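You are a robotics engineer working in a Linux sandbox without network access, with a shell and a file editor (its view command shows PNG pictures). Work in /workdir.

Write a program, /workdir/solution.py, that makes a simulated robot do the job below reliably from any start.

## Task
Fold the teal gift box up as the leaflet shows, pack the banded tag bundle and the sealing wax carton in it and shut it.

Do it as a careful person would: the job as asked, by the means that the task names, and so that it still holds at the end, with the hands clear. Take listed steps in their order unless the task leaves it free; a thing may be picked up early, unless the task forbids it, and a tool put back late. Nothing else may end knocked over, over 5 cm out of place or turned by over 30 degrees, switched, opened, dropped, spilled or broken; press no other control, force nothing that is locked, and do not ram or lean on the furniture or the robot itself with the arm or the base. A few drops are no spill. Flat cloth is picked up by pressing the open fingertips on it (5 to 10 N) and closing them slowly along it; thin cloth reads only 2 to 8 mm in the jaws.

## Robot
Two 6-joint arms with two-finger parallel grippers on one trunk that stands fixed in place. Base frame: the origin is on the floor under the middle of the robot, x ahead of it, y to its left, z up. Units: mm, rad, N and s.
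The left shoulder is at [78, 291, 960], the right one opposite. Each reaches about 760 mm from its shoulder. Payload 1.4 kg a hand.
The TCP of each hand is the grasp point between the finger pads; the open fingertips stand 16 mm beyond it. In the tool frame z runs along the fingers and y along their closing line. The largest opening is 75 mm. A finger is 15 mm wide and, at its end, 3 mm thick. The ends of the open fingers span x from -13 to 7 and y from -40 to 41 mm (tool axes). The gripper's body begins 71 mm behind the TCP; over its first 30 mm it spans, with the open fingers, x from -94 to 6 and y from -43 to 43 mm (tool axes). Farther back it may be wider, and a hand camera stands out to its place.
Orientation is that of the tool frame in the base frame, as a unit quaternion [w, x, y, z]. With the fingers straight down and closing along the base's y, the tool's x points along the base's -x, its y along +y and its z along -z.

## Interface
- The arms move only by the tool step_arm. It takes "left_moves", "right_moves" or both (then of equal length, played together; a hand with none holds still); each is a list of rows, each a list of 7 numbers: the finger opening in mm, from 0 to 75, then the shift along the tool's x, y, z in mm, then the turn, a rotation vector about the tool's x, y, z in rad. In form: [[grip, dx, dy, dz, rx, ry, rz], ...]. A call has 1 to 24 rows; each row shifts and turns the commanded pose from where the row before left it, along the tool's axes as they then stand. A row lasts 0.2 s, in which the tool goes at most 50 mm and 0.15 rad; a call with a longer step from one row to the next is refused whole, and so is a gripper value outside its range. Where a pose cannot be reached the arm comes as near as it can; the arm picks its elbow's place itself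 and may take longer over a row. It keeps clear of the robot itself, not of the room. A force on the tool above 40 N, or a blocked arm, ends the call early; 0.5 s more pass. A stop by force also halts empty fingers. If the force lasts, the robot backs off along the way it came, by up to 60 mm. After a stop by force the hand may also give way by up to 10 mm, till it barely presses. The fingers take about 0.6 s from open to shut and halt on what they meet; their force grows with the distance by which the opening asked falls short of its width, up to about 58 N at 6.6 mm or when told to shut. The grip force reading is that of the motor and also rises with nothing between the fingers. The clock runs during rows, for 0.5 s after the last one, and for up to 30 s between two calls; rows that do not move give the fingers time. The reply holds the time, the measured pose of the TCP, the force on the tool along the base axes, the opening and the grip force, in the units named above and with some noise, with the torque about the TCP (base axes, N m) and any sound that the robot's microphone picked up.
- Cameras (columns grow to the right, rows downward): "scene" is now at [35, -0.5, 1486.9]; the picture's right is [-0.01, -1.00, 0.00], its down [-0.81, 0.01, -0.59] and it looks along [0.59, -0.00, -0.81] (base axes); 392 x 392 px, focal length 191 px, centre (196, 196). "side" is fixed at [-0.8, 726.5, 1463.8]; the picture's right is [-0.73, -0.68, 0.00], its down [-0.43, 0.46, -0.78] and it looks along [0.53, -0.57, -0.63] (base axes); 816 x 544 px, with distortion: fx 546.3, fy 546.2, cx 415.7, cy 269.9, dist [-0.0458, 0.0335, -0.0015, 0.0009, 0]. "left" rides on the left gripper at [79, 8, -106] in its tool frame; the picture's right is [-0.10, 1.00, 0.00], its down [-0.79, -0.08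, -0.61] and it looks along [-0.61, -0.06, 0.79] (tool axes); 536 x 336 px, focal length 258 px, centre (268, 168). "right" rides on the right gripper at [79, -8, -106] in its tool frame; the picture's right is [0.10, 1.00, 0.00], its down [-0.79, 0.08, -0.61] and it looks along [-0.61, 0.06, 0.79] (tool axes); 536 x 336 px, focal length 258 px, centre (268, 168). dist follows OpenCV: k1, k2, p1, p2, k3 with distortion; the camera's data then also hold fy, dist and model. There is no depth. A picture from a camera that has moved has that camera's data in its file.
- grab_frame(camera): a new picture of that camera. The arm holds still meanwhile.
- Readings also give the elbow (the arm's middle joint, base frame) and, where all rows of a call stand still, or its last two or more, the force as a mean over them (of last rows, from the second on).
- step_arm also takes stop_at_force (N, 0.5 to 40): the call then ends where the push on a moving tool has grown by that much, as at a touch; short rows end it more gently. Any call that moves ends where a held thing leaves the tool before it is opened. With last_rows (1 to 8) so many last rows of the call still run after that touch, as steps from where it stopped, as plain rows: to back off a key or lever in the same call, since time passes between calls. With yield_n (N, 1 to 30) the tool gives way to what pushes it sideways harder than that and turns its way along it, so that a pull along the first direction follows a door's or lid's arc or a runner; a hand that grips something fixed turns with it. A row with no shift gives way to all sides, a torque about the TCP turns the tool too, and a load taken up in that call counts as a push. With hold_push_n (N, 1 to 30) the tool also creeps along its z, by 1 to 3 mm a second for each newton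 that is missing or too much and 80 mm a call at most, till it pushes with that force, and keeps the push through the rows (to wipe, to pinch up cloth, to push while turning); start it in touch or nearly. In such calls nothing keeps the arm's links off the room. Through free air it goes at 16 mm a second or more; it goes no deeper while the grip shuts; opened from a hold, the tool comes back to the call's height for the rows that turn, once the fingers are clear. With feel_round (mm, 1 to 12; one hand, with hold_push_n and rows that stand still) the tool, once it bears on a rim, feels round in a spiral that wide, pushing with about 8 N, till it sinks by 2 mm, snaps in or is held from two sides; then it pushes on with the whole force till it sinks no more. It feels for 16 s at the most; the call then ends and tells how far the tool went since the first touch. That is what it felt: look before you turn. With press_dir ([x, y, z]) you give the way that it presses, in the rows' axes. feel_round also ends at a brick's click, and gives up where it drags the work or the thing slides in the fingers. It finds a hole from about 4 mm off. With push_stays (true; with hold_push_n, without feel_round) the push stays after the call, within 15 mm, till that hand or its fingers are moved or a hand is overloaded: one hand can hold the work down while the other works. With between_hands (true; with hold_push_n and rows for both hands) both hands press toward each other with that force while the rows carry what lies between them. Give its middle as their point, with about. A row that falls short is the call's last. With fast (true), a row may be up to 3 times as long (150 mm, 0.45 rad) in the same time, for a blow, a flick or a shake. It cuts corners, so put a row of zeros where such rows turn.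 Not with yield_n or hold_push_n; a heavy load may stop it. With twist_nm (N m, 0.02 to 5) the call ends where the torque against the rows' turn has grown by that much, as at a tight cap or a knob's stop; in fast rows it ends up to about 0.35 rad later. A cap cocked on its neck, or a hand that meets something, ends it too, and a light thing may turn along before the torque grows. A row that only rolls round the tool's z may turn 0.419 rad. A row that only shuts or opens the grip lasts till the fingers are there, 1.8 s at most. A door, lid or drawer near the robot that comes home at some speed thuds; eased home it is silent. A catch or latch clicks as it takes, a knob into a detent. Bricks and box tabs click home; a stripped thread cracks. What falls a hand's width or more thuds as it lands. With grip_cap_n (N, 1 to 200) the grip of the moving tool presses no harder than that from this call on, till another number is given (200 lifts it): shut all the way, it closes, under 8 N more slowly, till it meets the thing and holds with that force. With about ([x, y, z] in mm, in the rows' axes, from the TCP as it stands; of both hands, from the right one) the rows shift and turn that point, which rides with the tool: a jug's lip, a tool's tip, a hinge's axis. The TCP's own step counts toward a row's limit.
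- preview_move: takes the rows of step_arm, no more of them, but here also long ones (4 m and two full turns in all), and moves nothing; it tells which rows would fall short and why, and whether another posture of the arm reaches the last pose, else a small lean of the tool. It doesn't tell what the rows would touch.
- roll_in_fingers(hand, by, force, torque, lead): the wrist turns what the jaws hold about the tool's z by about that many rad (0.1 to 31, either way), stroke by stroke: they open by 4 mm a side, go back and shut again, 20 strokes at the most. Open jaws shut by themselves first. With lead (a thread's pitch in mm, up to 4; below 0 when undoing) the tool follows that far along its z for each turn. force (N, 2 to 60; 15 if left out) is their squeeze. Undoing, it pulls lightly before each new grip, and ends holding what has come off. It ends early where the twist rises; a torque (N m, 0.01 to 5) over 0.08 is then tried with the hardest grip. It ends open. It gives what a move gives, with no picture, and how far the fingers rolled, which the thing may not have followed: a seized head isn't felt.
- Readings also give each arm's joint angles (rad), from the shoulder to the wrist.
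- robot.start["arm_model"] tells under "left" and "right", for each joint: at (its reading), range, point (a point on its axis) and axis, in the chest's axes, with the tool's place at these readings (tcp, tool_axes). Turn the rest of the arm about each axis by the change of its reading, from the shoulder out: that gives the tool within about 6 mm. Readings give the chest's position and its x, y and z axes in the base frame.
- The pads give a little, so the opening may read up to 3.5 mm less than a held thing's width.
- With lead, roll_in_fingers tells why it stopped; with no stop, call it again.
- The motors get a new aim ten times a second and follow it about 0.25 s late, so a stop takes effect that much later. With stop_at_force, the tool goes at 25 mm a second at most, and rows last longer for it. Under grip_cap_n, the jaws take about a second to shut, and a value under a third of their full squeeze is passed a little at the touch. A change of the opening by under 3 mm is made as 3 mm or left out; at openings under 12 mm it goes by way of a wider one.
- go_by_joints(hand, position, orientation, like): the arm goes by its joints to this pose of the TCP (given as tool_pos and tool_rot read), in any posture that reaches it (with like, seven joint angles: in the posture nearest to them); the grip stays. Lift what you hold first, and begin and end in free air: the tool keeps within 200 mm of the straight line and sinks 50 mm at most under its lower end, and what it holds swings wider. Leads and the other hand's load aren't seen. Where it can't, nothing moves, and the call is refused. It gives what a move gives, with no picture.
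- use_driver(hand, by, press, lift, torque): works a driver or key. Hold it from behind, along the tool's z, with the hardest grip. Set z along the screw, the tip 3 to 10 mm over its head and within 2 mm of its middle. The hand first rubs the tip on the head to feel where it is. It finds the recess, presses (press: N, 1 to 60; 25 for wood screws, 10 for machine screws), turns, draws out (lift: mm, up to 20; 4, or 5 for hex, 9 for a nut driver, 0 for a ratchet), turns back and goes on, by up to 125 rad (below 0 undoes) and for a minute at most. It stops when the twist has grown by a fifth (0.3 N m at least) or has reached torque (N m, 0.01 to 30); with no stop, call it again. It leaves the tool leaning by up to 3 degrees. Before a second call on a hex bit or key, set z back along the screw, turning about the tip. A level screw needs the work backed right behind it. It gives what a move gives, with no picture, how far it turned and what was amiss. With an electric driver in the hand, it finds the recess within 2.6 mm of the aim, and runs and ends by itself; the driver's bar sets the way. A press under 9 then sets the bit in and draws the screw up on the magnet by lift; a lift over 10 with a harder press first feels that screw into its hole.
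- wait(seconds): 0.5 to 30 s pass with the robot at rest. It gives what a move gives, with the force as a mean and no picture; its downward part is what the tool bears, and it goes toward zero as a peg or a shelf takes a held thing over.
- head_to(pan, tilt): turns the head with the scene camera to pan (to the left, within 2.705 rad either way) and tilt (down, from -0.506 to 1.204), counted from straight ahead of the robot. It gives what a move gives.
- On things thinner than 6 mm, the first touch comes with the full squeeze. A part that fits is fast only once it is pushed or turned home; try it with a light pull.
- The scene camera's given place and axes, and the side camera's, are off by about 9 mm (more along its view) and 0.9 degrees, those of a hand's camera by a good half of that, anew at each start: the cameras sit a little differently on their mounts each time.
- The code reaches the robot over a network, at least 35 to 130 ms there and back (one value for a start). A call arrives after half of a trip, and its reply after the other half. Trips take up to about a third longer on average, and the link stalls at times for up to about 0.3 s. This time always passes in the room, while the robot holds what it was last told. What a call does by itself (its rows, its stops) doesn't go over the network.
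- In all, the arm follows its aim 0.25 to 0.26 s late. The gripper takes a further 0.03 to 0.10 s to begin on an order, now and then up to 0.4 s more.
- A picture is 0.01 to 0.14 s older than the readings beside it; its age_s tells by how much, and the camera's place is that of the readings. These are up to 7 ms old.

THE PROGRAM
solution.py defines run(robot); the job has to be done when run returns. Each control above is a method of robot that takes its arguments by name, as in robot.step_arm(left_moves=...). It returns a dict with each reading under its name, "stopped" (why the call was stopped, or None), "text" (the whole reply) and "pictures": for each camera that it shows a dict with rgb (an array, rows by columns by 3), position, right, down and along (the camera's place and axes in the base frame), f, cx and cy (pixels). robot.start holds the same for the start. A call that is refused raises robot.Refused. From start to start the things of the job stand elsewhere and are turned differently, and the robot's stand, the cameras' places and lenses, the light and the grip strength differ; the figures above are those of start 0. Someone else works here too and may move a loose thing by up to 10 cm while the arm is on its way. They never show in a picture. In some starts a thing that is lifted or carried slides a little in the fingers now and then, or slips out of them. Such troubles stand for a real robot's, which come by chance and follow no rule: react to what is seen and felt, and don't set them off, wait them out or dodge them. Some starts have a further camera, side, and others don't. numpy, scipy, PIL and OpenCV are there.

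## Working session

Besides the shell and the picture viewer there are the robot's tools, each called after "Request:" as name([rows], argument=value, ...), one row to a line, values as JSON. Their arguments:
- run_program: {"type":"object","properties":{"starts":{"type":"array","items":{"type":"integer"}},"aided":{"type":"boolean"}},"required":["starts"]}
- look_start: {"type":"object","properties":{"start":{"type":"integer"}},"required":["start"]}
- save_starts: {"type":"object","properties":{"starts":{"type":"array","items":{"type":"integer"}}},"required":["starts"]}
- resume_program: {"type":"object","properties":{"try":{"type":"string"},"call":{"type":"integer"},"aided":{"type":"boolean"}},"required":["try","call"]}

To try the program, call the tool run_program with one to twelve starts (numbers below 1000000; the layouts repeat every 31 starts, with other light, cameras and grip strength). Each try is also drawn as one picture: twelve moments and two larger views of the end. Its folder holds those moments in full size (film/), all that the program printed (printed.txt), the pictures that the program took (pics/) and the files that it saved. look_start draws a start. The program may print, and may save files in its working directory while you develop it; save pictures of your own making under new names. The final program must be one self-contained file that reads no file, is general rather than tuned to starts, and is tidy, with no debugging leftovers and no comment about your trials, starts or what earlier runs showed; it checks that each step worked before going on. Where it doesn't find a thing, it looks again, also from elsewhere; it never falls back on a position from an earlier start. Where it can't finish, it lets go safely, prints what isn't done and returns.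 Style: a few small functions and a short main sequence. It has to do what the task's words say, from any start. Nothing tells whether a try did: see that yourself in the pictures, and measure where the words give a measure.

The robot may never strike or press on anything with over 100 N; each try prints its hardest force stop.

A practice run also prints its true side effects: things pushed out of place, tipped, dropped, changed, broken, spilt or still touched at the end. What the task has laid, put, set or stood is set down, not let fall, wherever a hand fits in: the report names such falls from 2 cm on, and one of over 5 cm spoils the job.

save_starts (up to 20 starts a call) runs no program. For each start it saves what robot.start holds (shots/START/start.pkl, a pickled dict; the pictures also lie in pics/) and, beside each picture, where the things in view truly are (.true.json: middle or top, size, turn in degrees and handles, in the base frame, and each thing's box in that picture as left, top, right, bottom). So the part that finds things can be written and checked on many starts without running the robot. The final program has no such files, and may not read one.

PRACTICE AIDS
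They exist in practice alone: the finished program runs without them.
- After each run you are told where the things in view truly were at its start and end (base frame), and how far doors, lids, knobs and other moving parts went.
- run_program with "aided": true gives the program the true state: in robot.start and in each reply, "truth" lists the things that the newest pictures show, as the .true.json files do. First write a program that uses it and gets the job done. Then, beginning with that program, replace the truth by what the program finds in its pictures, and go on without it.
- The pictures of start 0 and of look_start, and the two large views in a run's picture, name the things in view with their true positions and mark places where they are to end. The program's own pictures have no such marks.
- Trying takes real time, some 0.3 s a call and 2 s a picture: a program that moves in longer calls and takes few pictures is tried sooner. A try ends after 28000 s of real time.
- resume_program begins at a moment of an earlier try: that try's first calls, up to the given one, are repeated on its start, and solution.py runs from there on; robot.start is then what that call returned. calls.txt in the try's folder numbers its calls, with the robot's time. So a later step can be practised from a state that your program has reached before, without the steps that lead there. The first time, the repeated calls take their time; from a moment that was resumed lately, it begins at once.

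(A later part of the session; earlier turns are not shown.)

```bash
cd /workdir; cat src/c_see.py src/d_move.py
```

```text
# ---------------------------------------------------------------- seeing

def camera_pose(picture):
    return pose(picture['position'], rot(rotvec(np.array([picture['right'], picture['down'], picture['along']]).T)))


def project(picture, points):
    """Pixels of points that are given in the camera's frame."""
    return points[..., :2] / np.maximum(points[..., 2:], 5) * picture['f'] + [picture['cx'] - .5, picture['cy'] - .5]


def along_normals(image, pixels, normals, steps, outside):
    at = pixels[:, None] + steps[None, :, None] * normals[:, None]
    return map_coordinates(image, [at[..., 1], at[..., 0]], order=1, cval=outside)


def rim_in_picture(picture, points, directions):
    """Pixels of rim points, the rim's normals there, and how a shift of a point moves it along its normal."""
    pixels = project(picture, points)
    run = project(picture, points + directions) - pixels
    normals = np.c_[-run[:, 1], run[:, 0]] / (norm(run, axis=1)[:, None] + 1e-9)
    depth = np.maximum(points[:, 2:], 5)
    return pixels, normals, np.c_[normals, -(normals * points[:, :2]).sum(1)[:, None] / depth] * picture['f'] / depth


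def robust_step(J, offsets, prior, pull, scale):
    """One Gauss-Newton step that heeds outliers little; gives the step and its information matrix."""
    step = np.zeros(J.shape[1])
    for _ in range(4):
        weights = 1 / (1 + ((offsets - J @ step) / scale) ** 2) / (2 * scale) ** 2
        information = J.T @ (J * weights[:, None]) + prior
        step = np.linalg.solve(information, J.T @ (weights * offsets) - pull)
    return step, information


FINGER = np.array([(7.4, 56.8, -42.5), (7.4, 51.9, -30.5), (7.4, 46.7, -18.5), (7.4, 43.4, -6.5), (7.4, 41.6, 5.5), (7.4, 40, 13.5),
                   (7.4, 37.5, 13.5), (-3.5, 37.5, 13.5), (-11.2, 37.5, 5.5), (-20.4, 37.5, -6.5), (-28, 37.5, -18.5),
                   (-35.9, 37.5, -30.5), (-44.5, 37.5, -42.5)])


def find_mount(picture, hand):
    """Where a hand's camera truly sits on the tool, from the outline of the open fingers in its picture."""
    s = SIDE[hand]
    T = inv(pose((79.3, 7.3 * s, -106.2), rot(rotvec(np.array([[-.098 * s, -.788, -.608], [.995, -.077 * s, -.06 * s], [0, -.611, .792]])))))
    points, directions = [], []
    for side in (-1, 1):
        for a, b in zip(FINGER[:-1] * (1, side, 1), FINGER[1:] * (1, side, 1)):
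            n = max(2, int(norm(b - a) / 2.5))
            points += [a + (b - a) * (i + .5) / n for i in range(n)]
            directions += [(b - a) * side / norm(b - a)] * n
    green = cv2.GaussianBlur(picture['rgb'][..., 1].astype(np.float32), (0, 0), .7)
    prior, total = np.diag(vec(5, 5, 5, .008, .008, .008) ** -2), np.zeros(6)
    for reach in (24, 20, 14, 10, 7, 5, 3, 3):
        X = apply(T, points)
        pixels, normals, G = rim_in_picture(picture, X, directions @ T[:3, :3].T)
        steps = np.arange(-reach - 1, reach + 1.1, .25)
        shade = along_normals(green, pixels, normals, steps, np.nan)
        rise = np.nan_to_num(shade[:, 8:] - shade[:, :-8])
        contrast = rise / (np.nan_to_num(shade[:, :-8]) + 30)
        rise *= abs(np.arange(rise.shape[1]) - contrast.argmax(1)[:, None]) <= 8
        weights = np.maximum(rise - .5 * rise.max(1)[:, None], 0) + 1e-9
        offsets, ok = weights @ steps[4:-4] / weights.sum(1), contrast.max(1) > .2
        step, _ = robust_step(np.c_[G, np.cross(X, G)][ok], offsets[ok], prior, prior @ total, max(reach / 4, .6))
        total += step
        T = nudge(step) @ T
    return inv(T)


def tealness(rgb):
    r, g, b = cv2.split(cv2.GaussianBlur(rgb.astype(np.float32), (0, 0), .6))
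    return (np.minimum(g, 1.15 * b) - r) / (g + 25)


def silhouette(picture, T, angles, hidden):
    """The box's outer rim as a camera sees it (T: box to camera): points, directions and panel names."""
    height, width = hidden.shape
    body, points, directions, names = np.zeros_like(hidden), [], [], []
    for name, frame in panel_frames(angles).items():
        M, rim = T @ frame, RIMS[name]
        face = np.sign(-M[:3, 3] @ M[:3, 2])
        for z in (-HALF, HALF):
            X = apply(M, raised(np.r_[PANELS[name][3], rim[:, :2]], z))
            if (X[:, 2] > 15).sum() > 2:
                cv2.fillConvexPoly(body, cv2.convexHull(np.round(project(picture, X[X[:, 2] > 15]) * 16).astype(np.int32)), 1, 8, 4)
        points.append(apply(M, raised(rim, face * HALF)))
        directions.append(face * rim[:, 2:] @ M[:3, :2].T)
        names += [name] * len(rim)
    points, directions = np.vstack(points), np.vstack(directions)
    pixels, normals, _ = rim_in_picture(picture, points, directions)
    ok = (points[:, 2] > 20) & (pixels > 2).all(1) & (pixels < (width - 3, height - 3)).all(1)
    for px, mm in ((1.5, 3), (2.5, 6)):
        beyond = pixels + normals * (px + mm * picture['f'] / np.maximum(points[:, 2:], 20))
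        column, row = np.clip(np.round(beyond), 0, (width - 1, height - 1)).astype(int).T
        ok &= (body[row, column] == 0) & (hidden[row, column] == 0)
    return points[ok], directions[ok], np.array(names)[ok]


def teal_ends(picture, pixels, normals, reach):
    """How far along each normal the teal ends against a bright ground; nan where it does not."""
    if 'teal' not in picture:
        picture.update(teal=tealness(picture['rgb']), light=picture['rgb'].max(2).astype(np.float32))
    steps = np.arange(-reach - 4, reach + 4.1, .5)
    teal = along_normals(picture['teal'], pixels, normals, steps, np.nan)
    light = along_normals(picture['light'], pixels, normals, steps, 0)
    within, level, a, b = teal[:, 2:-13], .4 * teal[:, 2:-13], teal[:, 7:-8], teal[:, 8:-7]
    hit = (within > .15) & (a >= level) & (b < level) & (teal[:, 15:] < .02) & (light[:, 15:] > .75 * light[:, 2:-13])
    offsets = np.where(hit, steps[7:-8] + .5 * (a - level) / np.where(hit, a - b, 1), np.inf)
    offsets = offsets[np.arange(len(offsets)), abs(offsets).argmin(1)]
    return np.where(np.isfinite(offsets), offsets, np.nan)


class Belief:
    """A Kalman filter over the errors of both arms and of the scene camera, the box's place and its creases' angles."""
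    ARM = {LEFT: 0, RIGHT: 21}
    SCENE, PLACE, ANGLE = 42, 48, 51

    def __init__(self, mounts):
        arm = [.035] * 6 + [.003, .003, .008] + [2] * 3 + [.015] * 3 + [3] * 3 + [.008] * 3
        spread = vec(*arm, *arm, 7, 7, 12, .015, .015, .015, 100, 100, 30, *[.3] * len(CREASES))
        self.x, self.P, self.mounts = np.zeros(len(spread)), np.diag(spread ** 2), mounts

    def errors(self, hand, x=None):
        """An arm's joint offsets, sag, tool error and base error."""
        e = (self.x if x is None else x)[self.ARM[hand]:]
        return e[:6], e[6:9], nudge(e[9:15]), pose(SHOULDER[hand]) @ nudge(e[15:21]) @ pose(-SHOULDER[hand])

    def tool(self, hand, q, x=None):
        """Where the tool truly is at these joint readings."""
        offsets, sag, tool, base = self.errors(hand, x)
        return base @ forward(hand, q + offsets + np.r_[0, sag * weight_torques(hand, q), 0, 0]) @ tool

    def joints(self, hand, T):
        """The joint readings at which the tool truly has that pose."""
        offsets, sag, tool, base = self.errors(hand)
        q = backward(hand, inv(base) @ T @ inv(tool)) - offsets
        return q - np.r_[0, sag * weight_torques(hand, q), 0, 0]

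    def camera(self, picture, x=None):
        x = self.x if x is None else x
        if picture['name'] == 'scene':
            return camera_pose(picture) @ nudge(x[self.SCENE:self.PLACE])
        return self.tool(picture['name'], picture['joints'], x) @ self.mounts[picture['name']]

    def box(self, x=None):
        return flat_pose(*(self.x if x is None else x)[self.PLACE:self.ANGLE])

    def angles(self, x=None):
        return dict(zip(CREASES, (self.x if x is None else x)[self.ANGLE:]))

    def assume(self, index, value, spread):
        self.P[index, :] = self.P[:, index] = 0
        self.x[index], self.P[index, index] = value, spread ** 2

    def expect(self, name, angle, spread):
        self.assume(self.ANGLE + CREASES.index(name), angle, spread)

    def unsettle(self, shift, turn):
        """The box may have moved by about so much."""
        place = np.arange(self.PLACE, self.ANGLE)
        self.P[place, place] += vec(shift, shift, turn) ** 2

    def learn(self, measure, value, spread):
        """Takes in that measure(x) is about `value`."""
        now = measure(self.x)
        H = np.array([(measure(self.x + 1e-4 * unit) - now) / 1e-4 for unit in np.eye(len(self.x))])
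        gain = self.P @ H / (H @ self.P @ H + spread ** 2)
        self.x, self.P = self.x + gain * (value - now), self.P - np.outer(gain, H @ self.P)

    def view(self, picture, x):
        """The box's pose in the camera's frame; x ends with a small jitter of this one picture."""
        ahead = pose((0, 0, 145))
        return ahead @ nudge(x[-6:]) @ inv(ahead) @ inv(self.camera(picture, x)) @ self.box(x)

    def slopes(self, picture, x, X, G, names):
        """How each entry of x moves the rim points X along their normals."""
        T, J = self.view(picture, x), np.zeros((len(X), len(x)))
        first, count = (self.SCENE, 6) if picture['name'] == 'scene' else (self.ARM[picture['name']], 21)
        twist = np.c_[G, np.cross(X, G)]
        for i in (*range(first, first + count), *range(self.PLACE, self.ANGLE), *range(len(x) - 6, len(x))):
            D = self.view(picture, x + 1e-4 * (np.arange(len(x)) == i)) @ inv(T)
            J[:, i] = twist @ vec(*D[:3, 3], D[2, 1], D[0, 2], D[1, 0]) / 1e-4
        frames = panel_frames(self.angles(x))
        for i, name in enumerate(CREASES):
            M, (_, point, axis, _) = T @ frames[name], PANELS[name]
            carried = np.isin(names, [other for other in PANELS if name in lineage(other)])
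            J[:, self.ANGLE + i] = np.radians(np.cross(M[:3, :2] @ axis, X - apply(M, (*point, 0))) * G).sum(1) * carried
        return J

    def fit(self, picture, hidden):
        """Fits the box's rim to a picture. Gives the new state, its covariance, and the counts of rim points met and in view."""
        n = len(self.x)
        start = np.r_[self.x, np.zeros(6)]
        spread = np.diag(np.r_[np.zeros(n), vec(.4, .4, .4, .002, .002, .002) ** 2])
        spread[:n, :n] = self.P
        x, prior, reach = start, inv(spread), None
        for _ in range(14):
            X, directions, names = silhouette(picture, self.view(picture, x), self.angles(x), hidden)
            if len(X) < 10:
                return self.x, self.P, 0, len(X)
            pixels, normals, G = rim_in_picture(picture, X, directions)
            J = self.slopes(picture, x, X, G, names)
            reach = max(reach * .7, 3) if reach else np.clip(3 * np.percentile(np.sqrt((J @ spread * J).sum(1)), 90), 9, 60)
            offsets = teal_ends(picture, pixels, normals, int(reach))
            ok = np.isfinite(offsets)
            step, information = robust_step(J[ok], offsets[ok], prior, prior @ (x - start), max(reach / 4, .7))
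            x = x + step
            if reach == 3 and abs(J @ step).max() < .5:
                break
        return x[:n], inv(information)[:n, :n], int((abs(offsets - J @ step)[ok] < 1.2).sum()), len(X)


# ---------------------------------------------------------------- moving

STICTION = vec(4, 10, 8, 6, 6, 5) / 1000        # rad by which each joint trails its aim
STIFFNESS = vec(80, 80, 80, 10, 10, 10)         # N m per rad
FINGERTIPS = (0, 0, TIP)
APART = 45                                      # mm that the arms keep between them


class Aim:
    """A point of the tool at a place, with the tool's axes, its opening and the force it pushes with; `pace` is in mm a row."""

    def __init__(self, place, axes, opening=None, point=FINGERTIPS, push=(0, 0, 0), pace=40):
        self.place, self.axes, self.opening = vec(*place), axes, opening
        self.point, self.push, self.pace = vec(*point), vec(*push), pace

    def tool(self):
        return pose(self.place - self.axes @ self.point, self.axes)

    def balls(self, coarse=False):
        return moved(self.tool(), hand_balls(round(self.opening), coarse))

    def but(self, **changes):
        return Aim(**{**vars(self), **changes})

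    def shifted(self, *by):
        return self.but(place=self.place + by)

    def seen_from(self, frame):
        return self.but(place=apply(frame, self.place), axes=frame[:3, :3] @ self.axes, push=frame[:3, :3] @ self.push)


class Arm:
    """Turns wanted joint angles into rows, allowing for the joints' friction and give."""

    def __init__(self, hand):
        self.hand, self.slack, self.bias = hand, np.zeros(6), np.zeros(6)

    def read(self, reply):
        w, *axis = vec(*reply[self.hand + '_tool_rot'])
        turn = 2 * np.arctan2(norm(axis), w) * vec(*axis) / max(norm(axis), 1e-9)
        self.measured = pose(reply[self.hand + '_tool_pos'], rot(turn))
        self.q, self.width = backward(self.hand, self.measured), reply[self.hand + '_gripper_width']

    def start_afresh(self):
        self.wanted, self.command, self.push = self.q, self.measured, np.zeros(3)

    def bearable(self, q, point, push):
        """As much of a push as the arm can keep up between calls without counting as blocked."""
        lead = forward(self.hand, q + joint_torques(self.hand, q, point, push) / STIFFNESS) - forward(self.hand, q)
        return push * min(1, 82 / max(norm(lead[:3, 3]), 1))

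    def command_for(self, q, point, push):
        self.slack = np.clip(self.slack + (q - self.wanted) / .002, -1, 1)
        self.wanted, self.push = q, push
        return forward(self.hand, q + STICTION * self.slack + self.bias + joint_torques(self.hand, q, point, push) / STIFFNESS)

    def rows_needed(self, command, speed):
        D = inv(self.command) @ command
        return int(max(norm(D[:3, 3]) / 49, norm(rotvec(D[:3, :3])) / .148) / speed) + 1

    def rows_to(self, command, count):
        rows = []
        for left in range(count, 0, -1):
            D = inv(self.command) @ command
            row = np.r_[np.round(D[:3, 3] / left, 1), np.round(rotvec(D[:3, :3]) / left, 3)]
            self.command = self.command @ nudge(row)
            rows.append([float(self.opening), *map(float, row)])
        return rows


class Rig:
    """The robot, with what is known of it and of the box."""

    def __init__(self, robot):
        self.robot, self.arms = robot, {h: Arm(h) for h in HANDS}
        pictures = robot.start['pictures']
        self.take(robot.start)
        for arm in self.arms.values():
            arm.start_afresh()
            arm.opening = 75
        self.given_mounts = {h: inv(self.arms[h].measured) @ camera_pose(pictures[h]) for h in HANDS}
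        self.belief = Belief({h: find_mount(pictures[h], h) for h in HANDS})

    def take(self, reply):
        self.reply = reply
        for arm in self.arms.values():
            arm.read(reply)

    def tool(self, hand):
        return self.belief.tool(hand, self.arms[hand].q)

    def aimed(self, hand):
        return self.belief.tool(hand, self.arms[hand].wanted)

    def play(self, path, speed=1, **options):
        """Runs a list of {hand: (joints, opening, point, push)}; tells whether every row was done."""
        rows = {h: [] for h in path[0]}
        path = path[:-1] + [{h: (q, opening, point, self.arms[h].bearable(q, point, push)) for h, (q, opening, point, push) in path[-1].items()}]
        for moment in path:
            commands = {}
            for h, (q, opening, point, push) in moment.items():
                self.arms[h].opening = opening
                commands[h] = self.arms[h].command_for(q, point, push)
            count = max(self.arms[h].rows_needed(commands[h], speed) for h in rows)
            for h in rows:
                rows[h] += self.arms[h].rows_to(commands[h], count)
        if speed > 1:
            options['fast'] = True
        for i in range(0, len(next(iter(rows.values()))), 24):
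            self.take(self.robot.step_arm(**{h + '_moves': r[i:i + 24] for h, r in rows.items()}, **options))
            short = [h for h in rows if self.reply['stopped'] or any(key.startswith(h + ' hand') for key in self.reply)]
            if short:
                for h in short if i + 24 >= len(rows[short[0]]) else rows:
                    self.arms[h].start_afresh()
                return False
        return True

    def go(self, ways, frame=None, **options):
        """Takes each hand straight through its list of aims, both in step. Aims are in the box's frame unless another is given."""
        frame = self.belief.box() if frame is None else frame
        now = {h: (self.aimed(h), self.arms[h].push, self.arms[h].opening) for h in ways}
        path = []
        for k in range(max(map(len, ways.values()))):
            legs, count = {}, 1
            for h, way in ways.items():
                aim, (T, push, opening) = way[min(k, len(way) - 1)].seen_from(frame), now[h]
                start, turn = apply(T, aim.point), rotvec(aim.axes @ T[:3, :3].T)
                count = max(count, norm(aim.place - start) / aim.pace, norm(aim.tool()[:3, 3] - T[:3, 3]) / 40,
                            norm(turn) / min(.12, aim.pace / 250), norm(aim.push - push) / 6)
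                legs[h] = (aim, start, T[:3, :3], turn, push)
                now[h] = (aim.tool(), aim.push, opening if aim.opening is None else aim.opening)
            for t in np.linspace(0, 1, int(np.ceil(count - 1e-3)) + 1)[1:]:
                path.append({h: (self.belief.joints(h, aim.but(place=start + t * (aim.place - start), axes=rot(t * turn) @ R).tool()),
                                 now[h][2], aim.point, push + t * (aim.push - push))
                             for h, (aim, start, R, turn, push) in legs.items()})
        return self.play(path, **options)

    def settle(self, hand):
        """Learns from a rest in free air by how much the arm misses its aim."""
        arm = self.arms[hand]
        arm.bias = np.clip(arm.bias + .5 * (arm.wanted - arm.q), -.012, .012)

    def reachable_above(self, hand, T, height):
        """Joint angles with the fingertips above those of T, leant outward as far as the wrist needs."""
        tips = apply(T, FINGERTIPS)
        tips[2] = max(tips[2], TABLE + height)
        out = tips - SHOULDER[hand]
        heading, best = np.degrees(np.arctan2(out[1], out[0])), None
        for lean in (*range(0, 61, 5), *range(-5, -31, -5)):
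            q = self.belief.joints(hand, Aim(tips, leaning(lean, heading) @ T[:3, :3]).tool())
            if best is None or joint_room(q) > joint_room(best):
                best = q
            if joint_room(q) > .06:
                break
        return best

    def between(self, hand, start, goal):
        """Joint angles from one posture to another, never lower than the line between both ends."""
        ends = [apply(forward(hand, q), FINGERTIPS) for q in (start, goal)]
        way = []
        for t in np.linspace(0, 1, int(max(abs(goal - start).max() / .2, norm(ends[1] - ends[0]) / 50)) + 2)[1:]:
            q = start + t * (goal - start)
            T = forward(hand, q)
            sunk = (1 - t) * ends[0][2] + t * ends[1][2] - apply(T, FINGERTIPS)[2]
            higher = backward(hand, pose((0, 0, sunk)) @ T)
            way.append(higher if sunk > 1 and joint_room(higher) > .02 else q)
        return way

    def commanded_balls(self, hand):
        arm = self.arms[hand]
        return arm_balls(hand, backward(hand, arm.command), arm.opening)

    def route(self, hand, goal, opening):
        """A way to those joint angles that keeps clear of the robot, the other arm and the box."""
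        start, other = self.arms[hand].wanted, self.commanded_balls(OTHER[hand])
        frames, to_box, best = panel_frames(self.belief.angles()), inv(self.belief.box()), (-np.inf, None)

        def room(q):
            balls, own = arm_balls(hand, q, opening), moved(to_box @ self.belief.tool(hand, q), hand_balls(round(opening), True))
            return min(body_room(hand, balls), gap(balls, other) - APART, box_gap(own, frames) - 8)

        def aside(q, swing, up):
            return self.reachable_above(hand, pose((0, 0, up)) @ self.belief.tool(hand, q - vec(swing, 0, 0, 0, 0, 0)), 0)

        enough = min(room(start), room(goal), 0) - 1
        for swing, up in ((0, 0), (.25, 0), (0, 80), (.5, 40), (.25, 150), (.8, 100), (.5, 220)):
            stops = [start, aside(start, swing, up), aside(goal, swing, up), goal] if swing or up else [start, goal]
            way = [q for a, b in zip(stops, stops[1:]) for q in self.between(hand, a, b)]
            least = min(map(room, way))
            if least > best[0] and min(map(joint_room, way)) > -.02:
                best = (least, way)
            if best[0] > enough:
                break
        return best[1] or [goal]

    def rise(self, hand, height):
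        """Lifts a hand straight up if its fingertips are lower than that."""
        if apply(self.aimed(hand), FINGERTIPS)[2] < TABLE + height - 3:
            T = self.belief.tool(hand, self.reachable_above(hand, self.aimed(hand), height))
            self.go({hand: [Aim(apply(T, FINGERTIPS), T[:3, :3])]}, pose())

    def travel(self, hand, aim, height=80, frame=None):
        """Takes a hand over the top of the box to rest above an aim."""
        frame = self.belief.box() if frame is None else frame
        self.rise(hand, min(height, 80))
        opening = self.arms[hand].opening if aim.opening is None else aim.opening
        way = self.route(hand, self.reachable_above(hand, frame @ aim.tool(), height), opening)
        done = self.play([{hand: (q, opening, FINGERTIPS, np.zeros(3))} for q in way + way[-1:]], 2)
        if done:
            self.settle(hand)
        return done

    def park(self, *hands):
        for h in hands:
            self.travel(h, Aim((290, 470 * SIDE[h], TABLE + 190), hand_axes(90 + 35 * SIDE[h], 20, 35 * SIDE[h])), 190, pose())

    def picture(self, camera):
        picture = dict(self.robot.grab_frame(camera=camera)['pictures'][camera], name=camera)
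        if camera in HANDS:
            picture['joints'] = backward(camera, camera_pose(picture) @ inv(self.given_mounts[camera]))
        picture['arms'] = {h: (arm.q, arm.width) for h, arm in self.arms.items()}
        return picture

    def arms_in(self, picture):
        """Which pixels of a picture the robot's own arms may cover."""
        hidden, to_camera = np.zeros(picture['rgb'].shape[:2], np.uint8), inv(self.belief.camera(picture))
        for h, (q, width) in picture['arms'].items():
            balls = moved(to_camera @ self.belief.tool(h, q) @ inv(forward(h, q)), arm_balls(h, q, width, False))
            for ball in balls[balls[:, 2] > 50 + balls[:, 3]]:
                radius = (ball[3] + (1 if h == picture['name'] else 8)) * picture['f'] * norm(ball[:3]) / ball[2] ** 2
                cv2.circle(hidden, tuple(int(v) for v in project(picture, ball[:3])), int(radius) + 1, 1, -1)
        return hidden

    def look(self, camera, picture=None):
        """Updates the belief from one picture; tells whether the box was seen as believed."""
        picture = picture or self.picture(camera)
        x, P, met, seen = self.belief.fit(picture, self.arms_in(picture))
        self.last_fit = (picture, met, seen)
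        if met < max(12, .4 * seen):
            return False
        self.belief.x, self.belief.P = x, P
        return True
```

```bash
cd /workdir; cat dev/devrig.py dev/ops0.py dev/b.sh dev/fake.py dev/x1.py
```

```text
import os, pickle, time
def fmt(v,n=1): return '['+' '.join(f'{x:.{n}f}' for x in v)+']'
SHORT={'left side':'near','right side':'far','front wall':'front','wall top':'top','inner wall':'inner','back wall':'back','lid':'lid','lid flap':'flap',
 'left front ear':'near front ear','right front ear':'far front ear','left back ear':'near back ear','right back ear':'far back ear','left lid wing':'near wing','right lid wing':'far wing'}
ABB={n:(''.join(w[0] for w in n.split()) if ' ' in n else n) for n in CREASES}
def variant(): return int(os.getcwd().split('start')[-1].split('_')[0])//31
def draw(belief,c,k=1):
    im=cv2.resize(c['rgb'][...,::-1],None,fx=k,fy=k,interpolation=cv2.INTER_CUBIC); T=inv(belief.camera(c))@belief.box()
    for n,F in panel_frames(belief.angles()).items():
        Q=apply(T@F,raised(PANELS[n][3]))
        for a,b in zip(Q,np.roll(Q,1,0)):
            if min(a[2],b[2])>10: cv2.line(im,*[tuple(int(v) for v in np.clip(((project(c,x)+.5)*k-.5)*16,-1e6,1e6)) for x in(a,b)],(0,0,255),1,cv2.LINE_AA,4)
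    return im
class Spy:
    def __init__(s,robot): s.r=robot; s.n=0; s.truth={}; s.start=robot.start; s.Refused=robot.Refused; s.log=[]; s.note(robot.start); s.t=robot.start.get('time',0)
    def note(s,r):
        if 'time' in r and 'left_tool_pos' in r or not hasattr(s,'fresh'): s.fresh=set()
        for t in r.get('truth') or []: n=t['name'].replace('teal gift box ',''); s.truth[SHORT.get(n,n)]=t; s.fresh.add(SHORT.get(n,n))
        s.t=r.get('time',getattr(s,'t',0))
    def __getattr__(s,name):
        def call(**kw):
            r=getattr(s.r,name)(**kw); s.n+=1; s.note(r)
            s.log.append((s.n,name,{k:v for k,v in r.items() if k not in('pictures','text')}))
            for k,v in r.items():
                if (k=='stopped' or k.startswith(('left hand','right hand')) or 'sound' in k or 'hear' in k) and v: print(f'   !{s.n} {k[:5]}: {str(v)[:95]}')
            return r
        return call
    def angles(s): return {n:t['now'] for n,t in s.truth.items() if 'now' in t}
    def place(s): t=s.truth['teal gift box']; return vec(*t['centre'][:2],t['yaw'])
class Dev(Rig):
    AID=True
    def __init__(s,robot,state=None):
        robot=Spy(robot); s.shown={}
        if state:
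            d=pickle.load(open(state,'rb')); s.robot=robot; robot.n=d.pop('n'); robot.truth={**d.pop('truth'),**robot.truth}
            arms=d.pop('arms'); b=d.pop('belief'); s.__dict__.update(d)
            s.arms={h:Arm(h) for h in HANDS}; s.belief=Belief(b['mounts']); s.belief.__dict__.update(b)
            for h in HANDS: s.arms[h].__dict__.update(arms[h])
        else: Rig.__init__(s,robot)
    def mark(s,name=''):
        d={k:v for k,v in vars(s).items() if k not in('robot','last_fit')}
        d.update(n=s.robot.n,truth=s.robot.truth,arms={h:vars(a) for h,a in s.arms.items()},belief=vars(s.belief))
        pickle.dump(d,open(f'state{s.robot.n}.pkl','wb')); print('MARK',s.robot.n,name)
    def aid(s):
        b=s.belief
        for n,a in s.robot.angles().items():
            if n in s.robot.fresh: b.expect(n,a,.3)
        if 'teal gift box' in s.robot.fresh:
            b.unsettle(20,10); H=np.eye(len(b.x))[b.PLACE:b.ANGLE]; K=b.P@H.T@inv(H@b.P@H.T+np.diag([.5,.5,.35])**2)
            b.x=b.x+K@(s.robot.place()-H@b.x); b.P=b.P-K@H@b.P
    def look(s,camera,picture=None):
        picture=picture or s.picture(camera)
        if s.AID: s.aid()
        pickle.dump(dict(picture={k:v for k,v in picture.items() if k not in('teal','light')},belief=vars(s.belief),truth=s.robot.truth,fresh=s.robot.fresh),open(f'look{s.robot.n:03d}.pkl','wb'))
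        before=apply(inv(s.belief.box())@s.tool(camera),FINGERTIPS) if camera in HANDS else s.belief.x[48:51].copy()
        ok=Rig.look(s,camera,picture)
        after=apply(inv(s.belief.box())@s.tool(camera),FINGERTIPS) if camera in HANDS else s.belief.x[48:51]
        if s.VERB or not ok: print(f'  {s.robot.n} look {camera[0]} {s.last_fit[1]}/{s.last_fit[2]} {"" if ok else "BAD"} d{fmt(after-before)}')
        cv2.imwrite(f'fit{s.robot.n:03d}.png',draw(s.belief,picture))
        return ok
    VERB=False
    def changes(s):
        out=[f'{ABB[n]}={a:.0f}' for n,a in s.robot.angles().items() if abs(a-s.shown.get(n,0))>1.5]
        s.shown.update({n:a for n,a in s.robot.angles().items() if abs(a-s.shown.get(n,0))>1.5})
        if 'teal gift box' in s.robot.truth and (abs(s.robot.place()-s.shown.get('box',0))>(2,2,1)).any(): s.shown['box']=s.robot.place(); out.append('box'+fmt(s.shown['box'],0))
        return ' '.join(out)
    def go(s,ways,frame=None,tag=None,**kw):
        F=s.belief.box() if frame is None else frame
        r=Rig.go(s,ways,frame,**kw)
        if tag is not None:
            print(f'{s.robot.n} {s.robot.t:.0f}s {tag}',*[f"{h[0]} e{fmt(apply(inv(F)@s.tool(h),w[-1].point)-w[-1].place,0)} g{s.arms[h].width:.0f}" for h,w in ways.items()],s.changes())
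        return r
    def play(s,path,speed=1,**kw):
        for h in path[0]:
            m=min(joint_room(p[h][0]) for p in path)
            if m<0.0: print('   UNREACHABLE',h,round(m,2),fmt(min((p[h][0] for p in path),key=joint_room),2))
        return Rig.play(s,path,speed,**kw)
    def say(s,*a): print(s.robot.n,f'{s.robot.t:.0f}s',*a,s.changes())
STATE=None
def run(robot):
    g=Dev(robot,STATE); t=time.time()
    try: main(g)
    finally: pickle.dump(g.robot.log,open('log.pkl','wb')); print('real',round(time.time()-t))

def heading_of(g,hand,place):
    d=vec(*place[:2])-apply(inv(g.belief.box()),SHOULDER[hand])[:2]
    return np.degrees(np.arctan2(d[1],d[0]))
def natural(g,hand,place,lean=0,roll=0,**kw):
    h=heading_of(g,hand,place); return Aim(place,hand_axes(h+90+roll,lean,h),**kw)
def commanded(g,hand,aim,box=None):
    aim=aim.seen_from(g.belief.box() if box is None else box); q=g.belief.joints(hand,aim.tool())
    return q,q+joint_torques(hand,q,aim.point,aim.push)/STIFFNESS
def room(g,hand,aims,box=None):
    """rad; body distance counted at 200 mm a rad"""
    r=9
    for a in aims:
        q,c=commanded(g,hand,a,box); r=min(r,joint_room(q),joint_room(c))
        if r<0: return r
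        r=min(r,.05+body_room(hand,arm_balls(hand,c,a.opening or 0))/200)
    return r
def least_lean(g,hand,place,roll=0,need=.12,start=0,**kw):
    for l in range(start,66,5):
        a=natural(g,hand,place,l,roll,**kw)
        if room(g,hand,[a])>need: break
    return a
def err(g):
    t=g.robot.angles(); b=g.belief.angles()
    return ' '.join(f'{ABB[n]}:{b[n]:.0f}/{t[n]:.0f}' for n in t if abs(b[n]-t[n])>2.5)
def begin(g):
    b=g.belief
    g.park(*HANDS); pic=g.picture('scene')
    for i,(v,s) in enumerate(zip(g.robot.place()+(4,-3,1),(15,15,3))): b.assume(48+i,v,s)
    g.look('scene',pic)
def calibrate(g,hand):
    spots={LEFT:[((-20,60,110),0,0),((0,210,90),-50,10),((20,-60,70),50,25),((70,0,50),-70,0),((-90,-20,50),60,0)],
           RIGHT:[((-40,-130,110),0,0),((30,-120,60),60,10),((-90,-80,50),-60,10)]}[hand]
    for place,roll,lean in spots:
        a=least_lean(g,hand,place,roll,start=lean,opening=75)
        g.travel(hand,a,place[2]); g.look(hand)
FLAT={'far':((94,0),0,51.2),'near':((-94,0),180,51.2),'inner':((0,-137.6),-90,54.4),'far wing':((89.6,235),0,42.9),'near wing':((-89.6,235),180,42.9),'flap':((0,300.6),90,42.4)}
PAR=dict(t0=-3,P=25,t2=52)
def lift_aims(name,angle,along,pitch,flip,t1,t2):
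    origin,out,L=FLAT[name]; F=flat_pose(*origin,out,0); e=L*cos(angle)+HALF*sin(angle); dz=7.5*abs(sin(pitch))
    s=-1 if flip else 1; P=PAR['P']; t0=PAR['t0'] if angle<5 else -2
    a=min((67 if angle<5 else 70)-e,26) if angle<50 else 4
    def at(z,lean,opening,push=0,pace=40,order=None,x=-a):
        return Aim((x-3,along,z+dz),hand_axes(180*flip,lean,0,pitch*s),opening if order is None else order,(0,-s*(opening/2+3),TIP),(0,0,-push),pace).seen_from(F)
    w=a+e; w0=min(75,w+8); top=max(25,L*sin(angle)+12)
    A=dict(above=at(top,0,w0,x=-a-4),land=[at(10,t0/2,w0,x=-a-4),at(2,t0,w0,6,5,x=-a-4)],
        near=[at(2,t0,w,6),at(2,t0,w,P)],shut=[at(2,t0,w,P,order=0)],
        tilt=[at(2.5,t1,w,P,28 if angle<3 else 20,0)],ease=[at(2.5,t1,w,P,19,0).shifted(0,0,.3*(i%2)) for i in range(2 if angle<3 else 8)]+[at(2.5,t1,w,10,19,0)],
        free=[at(4,t1,w,0,order=75),at(10,t1,w,0,order=75),at(40,0,75,x=-a-6)],
        over=[at(3,t2,3,8,22,0,x=-3)],back=[at(2.5,-10,3,6,22,0,x=-2)],off=[at(6,-10,3,0,order=40,x=0),at(L+15,0,3,order=40,x=8)],w=w)
    if name=='inner':
        A['back']=[at(3+51*sin(f),t2,3,2,12,0,x=-3-51*(1-cos(f))) for f in(20,40,55)]; A['back']+=still(A['back'][-1],8)
        A['back']+=[at(3+51*sin(27),12,3,0,22,0,x=-3-51*(1-cos(27)))]; A['off']=[at(28,12,3,0,order=40,x=-9),at(95,5,3,order=40,x=-20)]
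    if angle>=50: A.update(land=[at(10,0,w0),at(2,0,w0,8,5)],near=[at(2,0,w0*k,9) for k in(.75,.5,.25,.1)],shut=[at(2,0,3,9,order=0,x=-2)])
    return A
def clear(g,aims,skip=(),angles={}):
    F=panel_frames({**g.belief.angles(),**angles}); return min(box_gap(a.but(opening=a.opening or 60*bool(a.point[1])).balls(True),F,skip) for a in aims)
def best_lift(g,hand,name,angle,alongs=(0,),need=.05):
    for t1,t2 in ((46,PAR['t2']),(38,PAR['t2']),(36,48),(32,44),(30,40),(28,35)):
        if angle<3: t1=min(t1,34)
        c=[]
        for along,pitch,flip in product(alongs,(0,10,-10,20,-20,30,-30),(0,1)):
            A=lift_aims(name,angle,along,pitch,flip,t1,t2); r=room(g,hand,[A['over'][-1],A['above'],A['near'][-1],A['back'][-1]]+A['tilt']*int(angle<50))
            if r>need and clear(g,A['tilt']+A['near'][-1:],[n for n in PANELS if name in lineage(n) or n in lineage(name)+['base']])>4: c.append((min(r,.15)-abs(pitch)*.003-abs(along)*.0002+.03*(abs(g.arms[hand].q-commanded(g,hand,A['above'])[0]).max()<.5),along,pitch,flip,t1,t2))
        if c: return max(c)[1:]
def still(aim,n): return [aim.shifted(0,0,.3*(i%2)) for i in range(n)]
def lift(g,hand,name,alongs=(0,)):
    b=g.belief; arm=g.arms[hand]; log=[]
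    def now(): return b.angles()[name]+(b.angles()['top'] if name=='inner' else 0)
    def note(k):
        t=g.robot.angles(); log.append(f'{k} g{arm.width:.0f}/{g.reply[hand+"_gripper_force"]:.0f} F{g.reply[hand+"_wrist_force"][2]:.0f} a{t.get(name,0)+(t.get("top",0) if name=="inner" else 0):.0f}')
    plan=best_lift(g,hand,name,now(),alongs)
    if plan is None: print('no plan',name); return False
    A=lift_aims(name,now(),*plan)
    if abs(arm.q-commanded(g,hand,A['above'])[0]).max()>.3:
        g.travel(hand,A['above']); g.go({hand:[A['above']]}); g.look(hand); A=lift_aims(name,now(),*plan)
    g.go({hand:[A['above']]+A['land']+A['near']},grip_cap_n=200)
    g.go({hand:A['shut']},grip_cap_n=16 if now()<8 else 19 if now()<28 else 28); note(f'w{A["w"]:.0f}')
    if arm.width>28 and now()<50:
        g.go({hand:A['tilt']+A['ease']}); note('tilt')
    if arm.width<28 and now()>12:
        g.go({hand:A['over']+still(A['over'][-1],15)},grip_cap_n=35); note('over')
        g.go({hand:A['back']+A['off']},grip_cap_n=200) or g.go({hand:A['off']}); b.expect(name,68,8)
    else:
        g.go({hand:A['free']},grip_cap_n=200) or g.go({hand:A['free'][1:]}); b.expect(name,now()*1.5+15,12)
    b.unsettle(3,1.5); g.look(hand); g.say(name,plan,' | '.join(log))
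    return True
def fold(g,name,alongs=(0,),enough=62,tries=4):
    b=g.belief
    for k in range(tries):
        if b.angles()[name]+(b.angles()['top'] if name=='inner' else 0)>enough or not lift(g,LEFT,name,alongs): break
    g.mark()

def follow(g,hand,before,turning=True):
    b=g.belief; D=g.tool(hand)@inv(before)
    if not turning: D=pose(apply(g.tool(hand),FINGERTIPS)-apply(before,FINGERTIPS))
    turn=np.degrees(np.arctan2(D[1,0]-D[0,1],D[0,0]+D[1,1])); a,c=apply(before,FINGERTIPS),apply(g.tool(hand),FINGERTIPS)
    b.x[48:50]=(c+rot((0,0,np.radians(turn)))@(b.box()[:3,3]-a))[:2]; b.x[50]+=turn
def carry_aims(name,angle,along,pitch,flip):
    origin,out,L=FLAT[name]; F=flat_pose(*origin,out,0); s=-1 if flip else 1; t=(angle-90)/2; dz=7.5*abs(sin(pitch))
    at=lambda z,w,pace=30: Aim((z*cos(angle),along,z+dz),hand_axes(180*flip,t,0,pitch*s),w,pace=pace).seen_from(F)
    return at(65,45),at(18,45,20),at(18,0)
def carry(g,goal,hand=LEFT):
    b=g.belief; c=[]; start=b.x[48:51].copy(); ang=b.angles()
    for name,along,pitch,flip in product(('near','far'),(0,-35,35),range(-30,31,10),(0,1)):
        if ang[name]<55: continue
        A=carry_aims(name,ang[name],along,pitch,flip); r=min(room(g,hand,A[:2]),room(g,hand,A[:2],flat_pose(*goal)))
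        if r>.03 and clear(g,A[:2],(name,))>2: c.append((min(r,.2)-abs(pitch)*.003-abs(along)*.0005,name,along,pitch,flip))
    name,*plan=max(c)[1:]; above,open_,shut=carry_aims(name,ang[name],*plan)
    g.travel(hand,above); g.go({hand:[above,open_]}); g.go({hand:[shut]},grip_cap_n=35); before=g.tool(hand); w=g.arms[hand].width
    frames=[flat_pose(*(start+t*(vec(*goal)-start))) for t in(.25,.5,.75,1)]
    g.go({hand:[shut.seen_from(F).but(pace=18) for F in frames]},pose()); follow(g,hand,before); pred=b.x[48:51].copy()
    g.go({hand:[open_]*2+[above]},grip_cap_n=200); b.unsettle(4,2); g.look(hand); g.say('carry',name,plan,f'g{w:.0f}',fmt(pred,0))
#!/bin/bash
cd /workdir; cat src/[a-y]_*.py dev/devrig.py "$@" > solution.py; python3 -m py_compile solution.py && echo built
"""A kinematic stand-in for the robot: checks that a script runs and stays in reach."""
import sys,pickle,os
src=open('/workdir/solution.py').read(); exec(compile(src,'solution.py','exec'))
from scipy.spatial.transform import Rotation
class Fake:
    class Refused(Exception): pass
    def __init__(s,start):
        s.start=dict(pickle.load(open(f'/workdir/shots/{start}/start.pkl','rb')))
        import json,glob
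        s.start['truth']=json.load(open(glob.glob(f'/workdir/shots/{start}/pics/*scene*true.json')[0]))['things']
        s.T={h:pose(s.start[h+'_tool_pos'],Rotation.from_quat(np.roll(s.start[h+'_tool_rot'],-1)).as_matrix()) for h in HANDS}; s.w={h:75 for h in HANDS}; s.t=0
    def reply(s):
        r={'stopped':None,'time':s.t}
        for h in HANDS: r.update({h+'_tool_pos':s.T[h][:3,3],h+'_tool_rot':np.roll(Rotation.from_matrix(s.T[h][:3,:3]).as_quat(),1),h+'_gripper_width':s.w[h],h+'_wrist_force':[0,0,0],h+'_gripper_force':0})
        return r
    def step_arm(s,**kw):
        for h in HANDS:
            for row in kw.get(h+'_moves',[]):
                k=3 if kw.get('fast') else 1
                assert norm(row[1:4])<=50*k and norm(row[4:])<=.15*k and 0<=row[0]<=75,row
                s.T[h]=s.T[h]@nudge(vec(*row[1:])); s.w[h]=row[0]
        s.t+=.5+.2*max(len(kw.get(h+'_moves',[])) for h in HANDS)
        G=gap(*[arm_balls(h,backward(h,s.T[h]),s.w[h]) for h in HANDS])
        if G<45: print('   GAP',round(G))
        return s.reply()
    def wait(s,seconds): s.t+=seconds; return s.reply()
    def head_to(s,**k): return s.reply()
    def grab_frame(s,camera): return {'pictures':s.start['pictures']}
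def nolook(s,camera,picture=None): return True
Dev.look=nolook
os.makedirs('/tmp/fake_start%s'%sys.argv[1],exist_ok=True); os.chdir('/tmp/fake_start%s'%sys.argv[1])
f=Fake(int(sys.argv[1])%31)
if STATE:
    d=pickle.load(open(STATE,'rb')); f.T={h:d['arms'][h]['command'] for h in HANDS}; f.start['truth']=[]
run(f)
STATE='/workdir/runs/040_start12/state458.pkl'
def main(g):
    g.belief.expect('back',9,1); g.belief.expect('lid',-2,1); shut(g)
```

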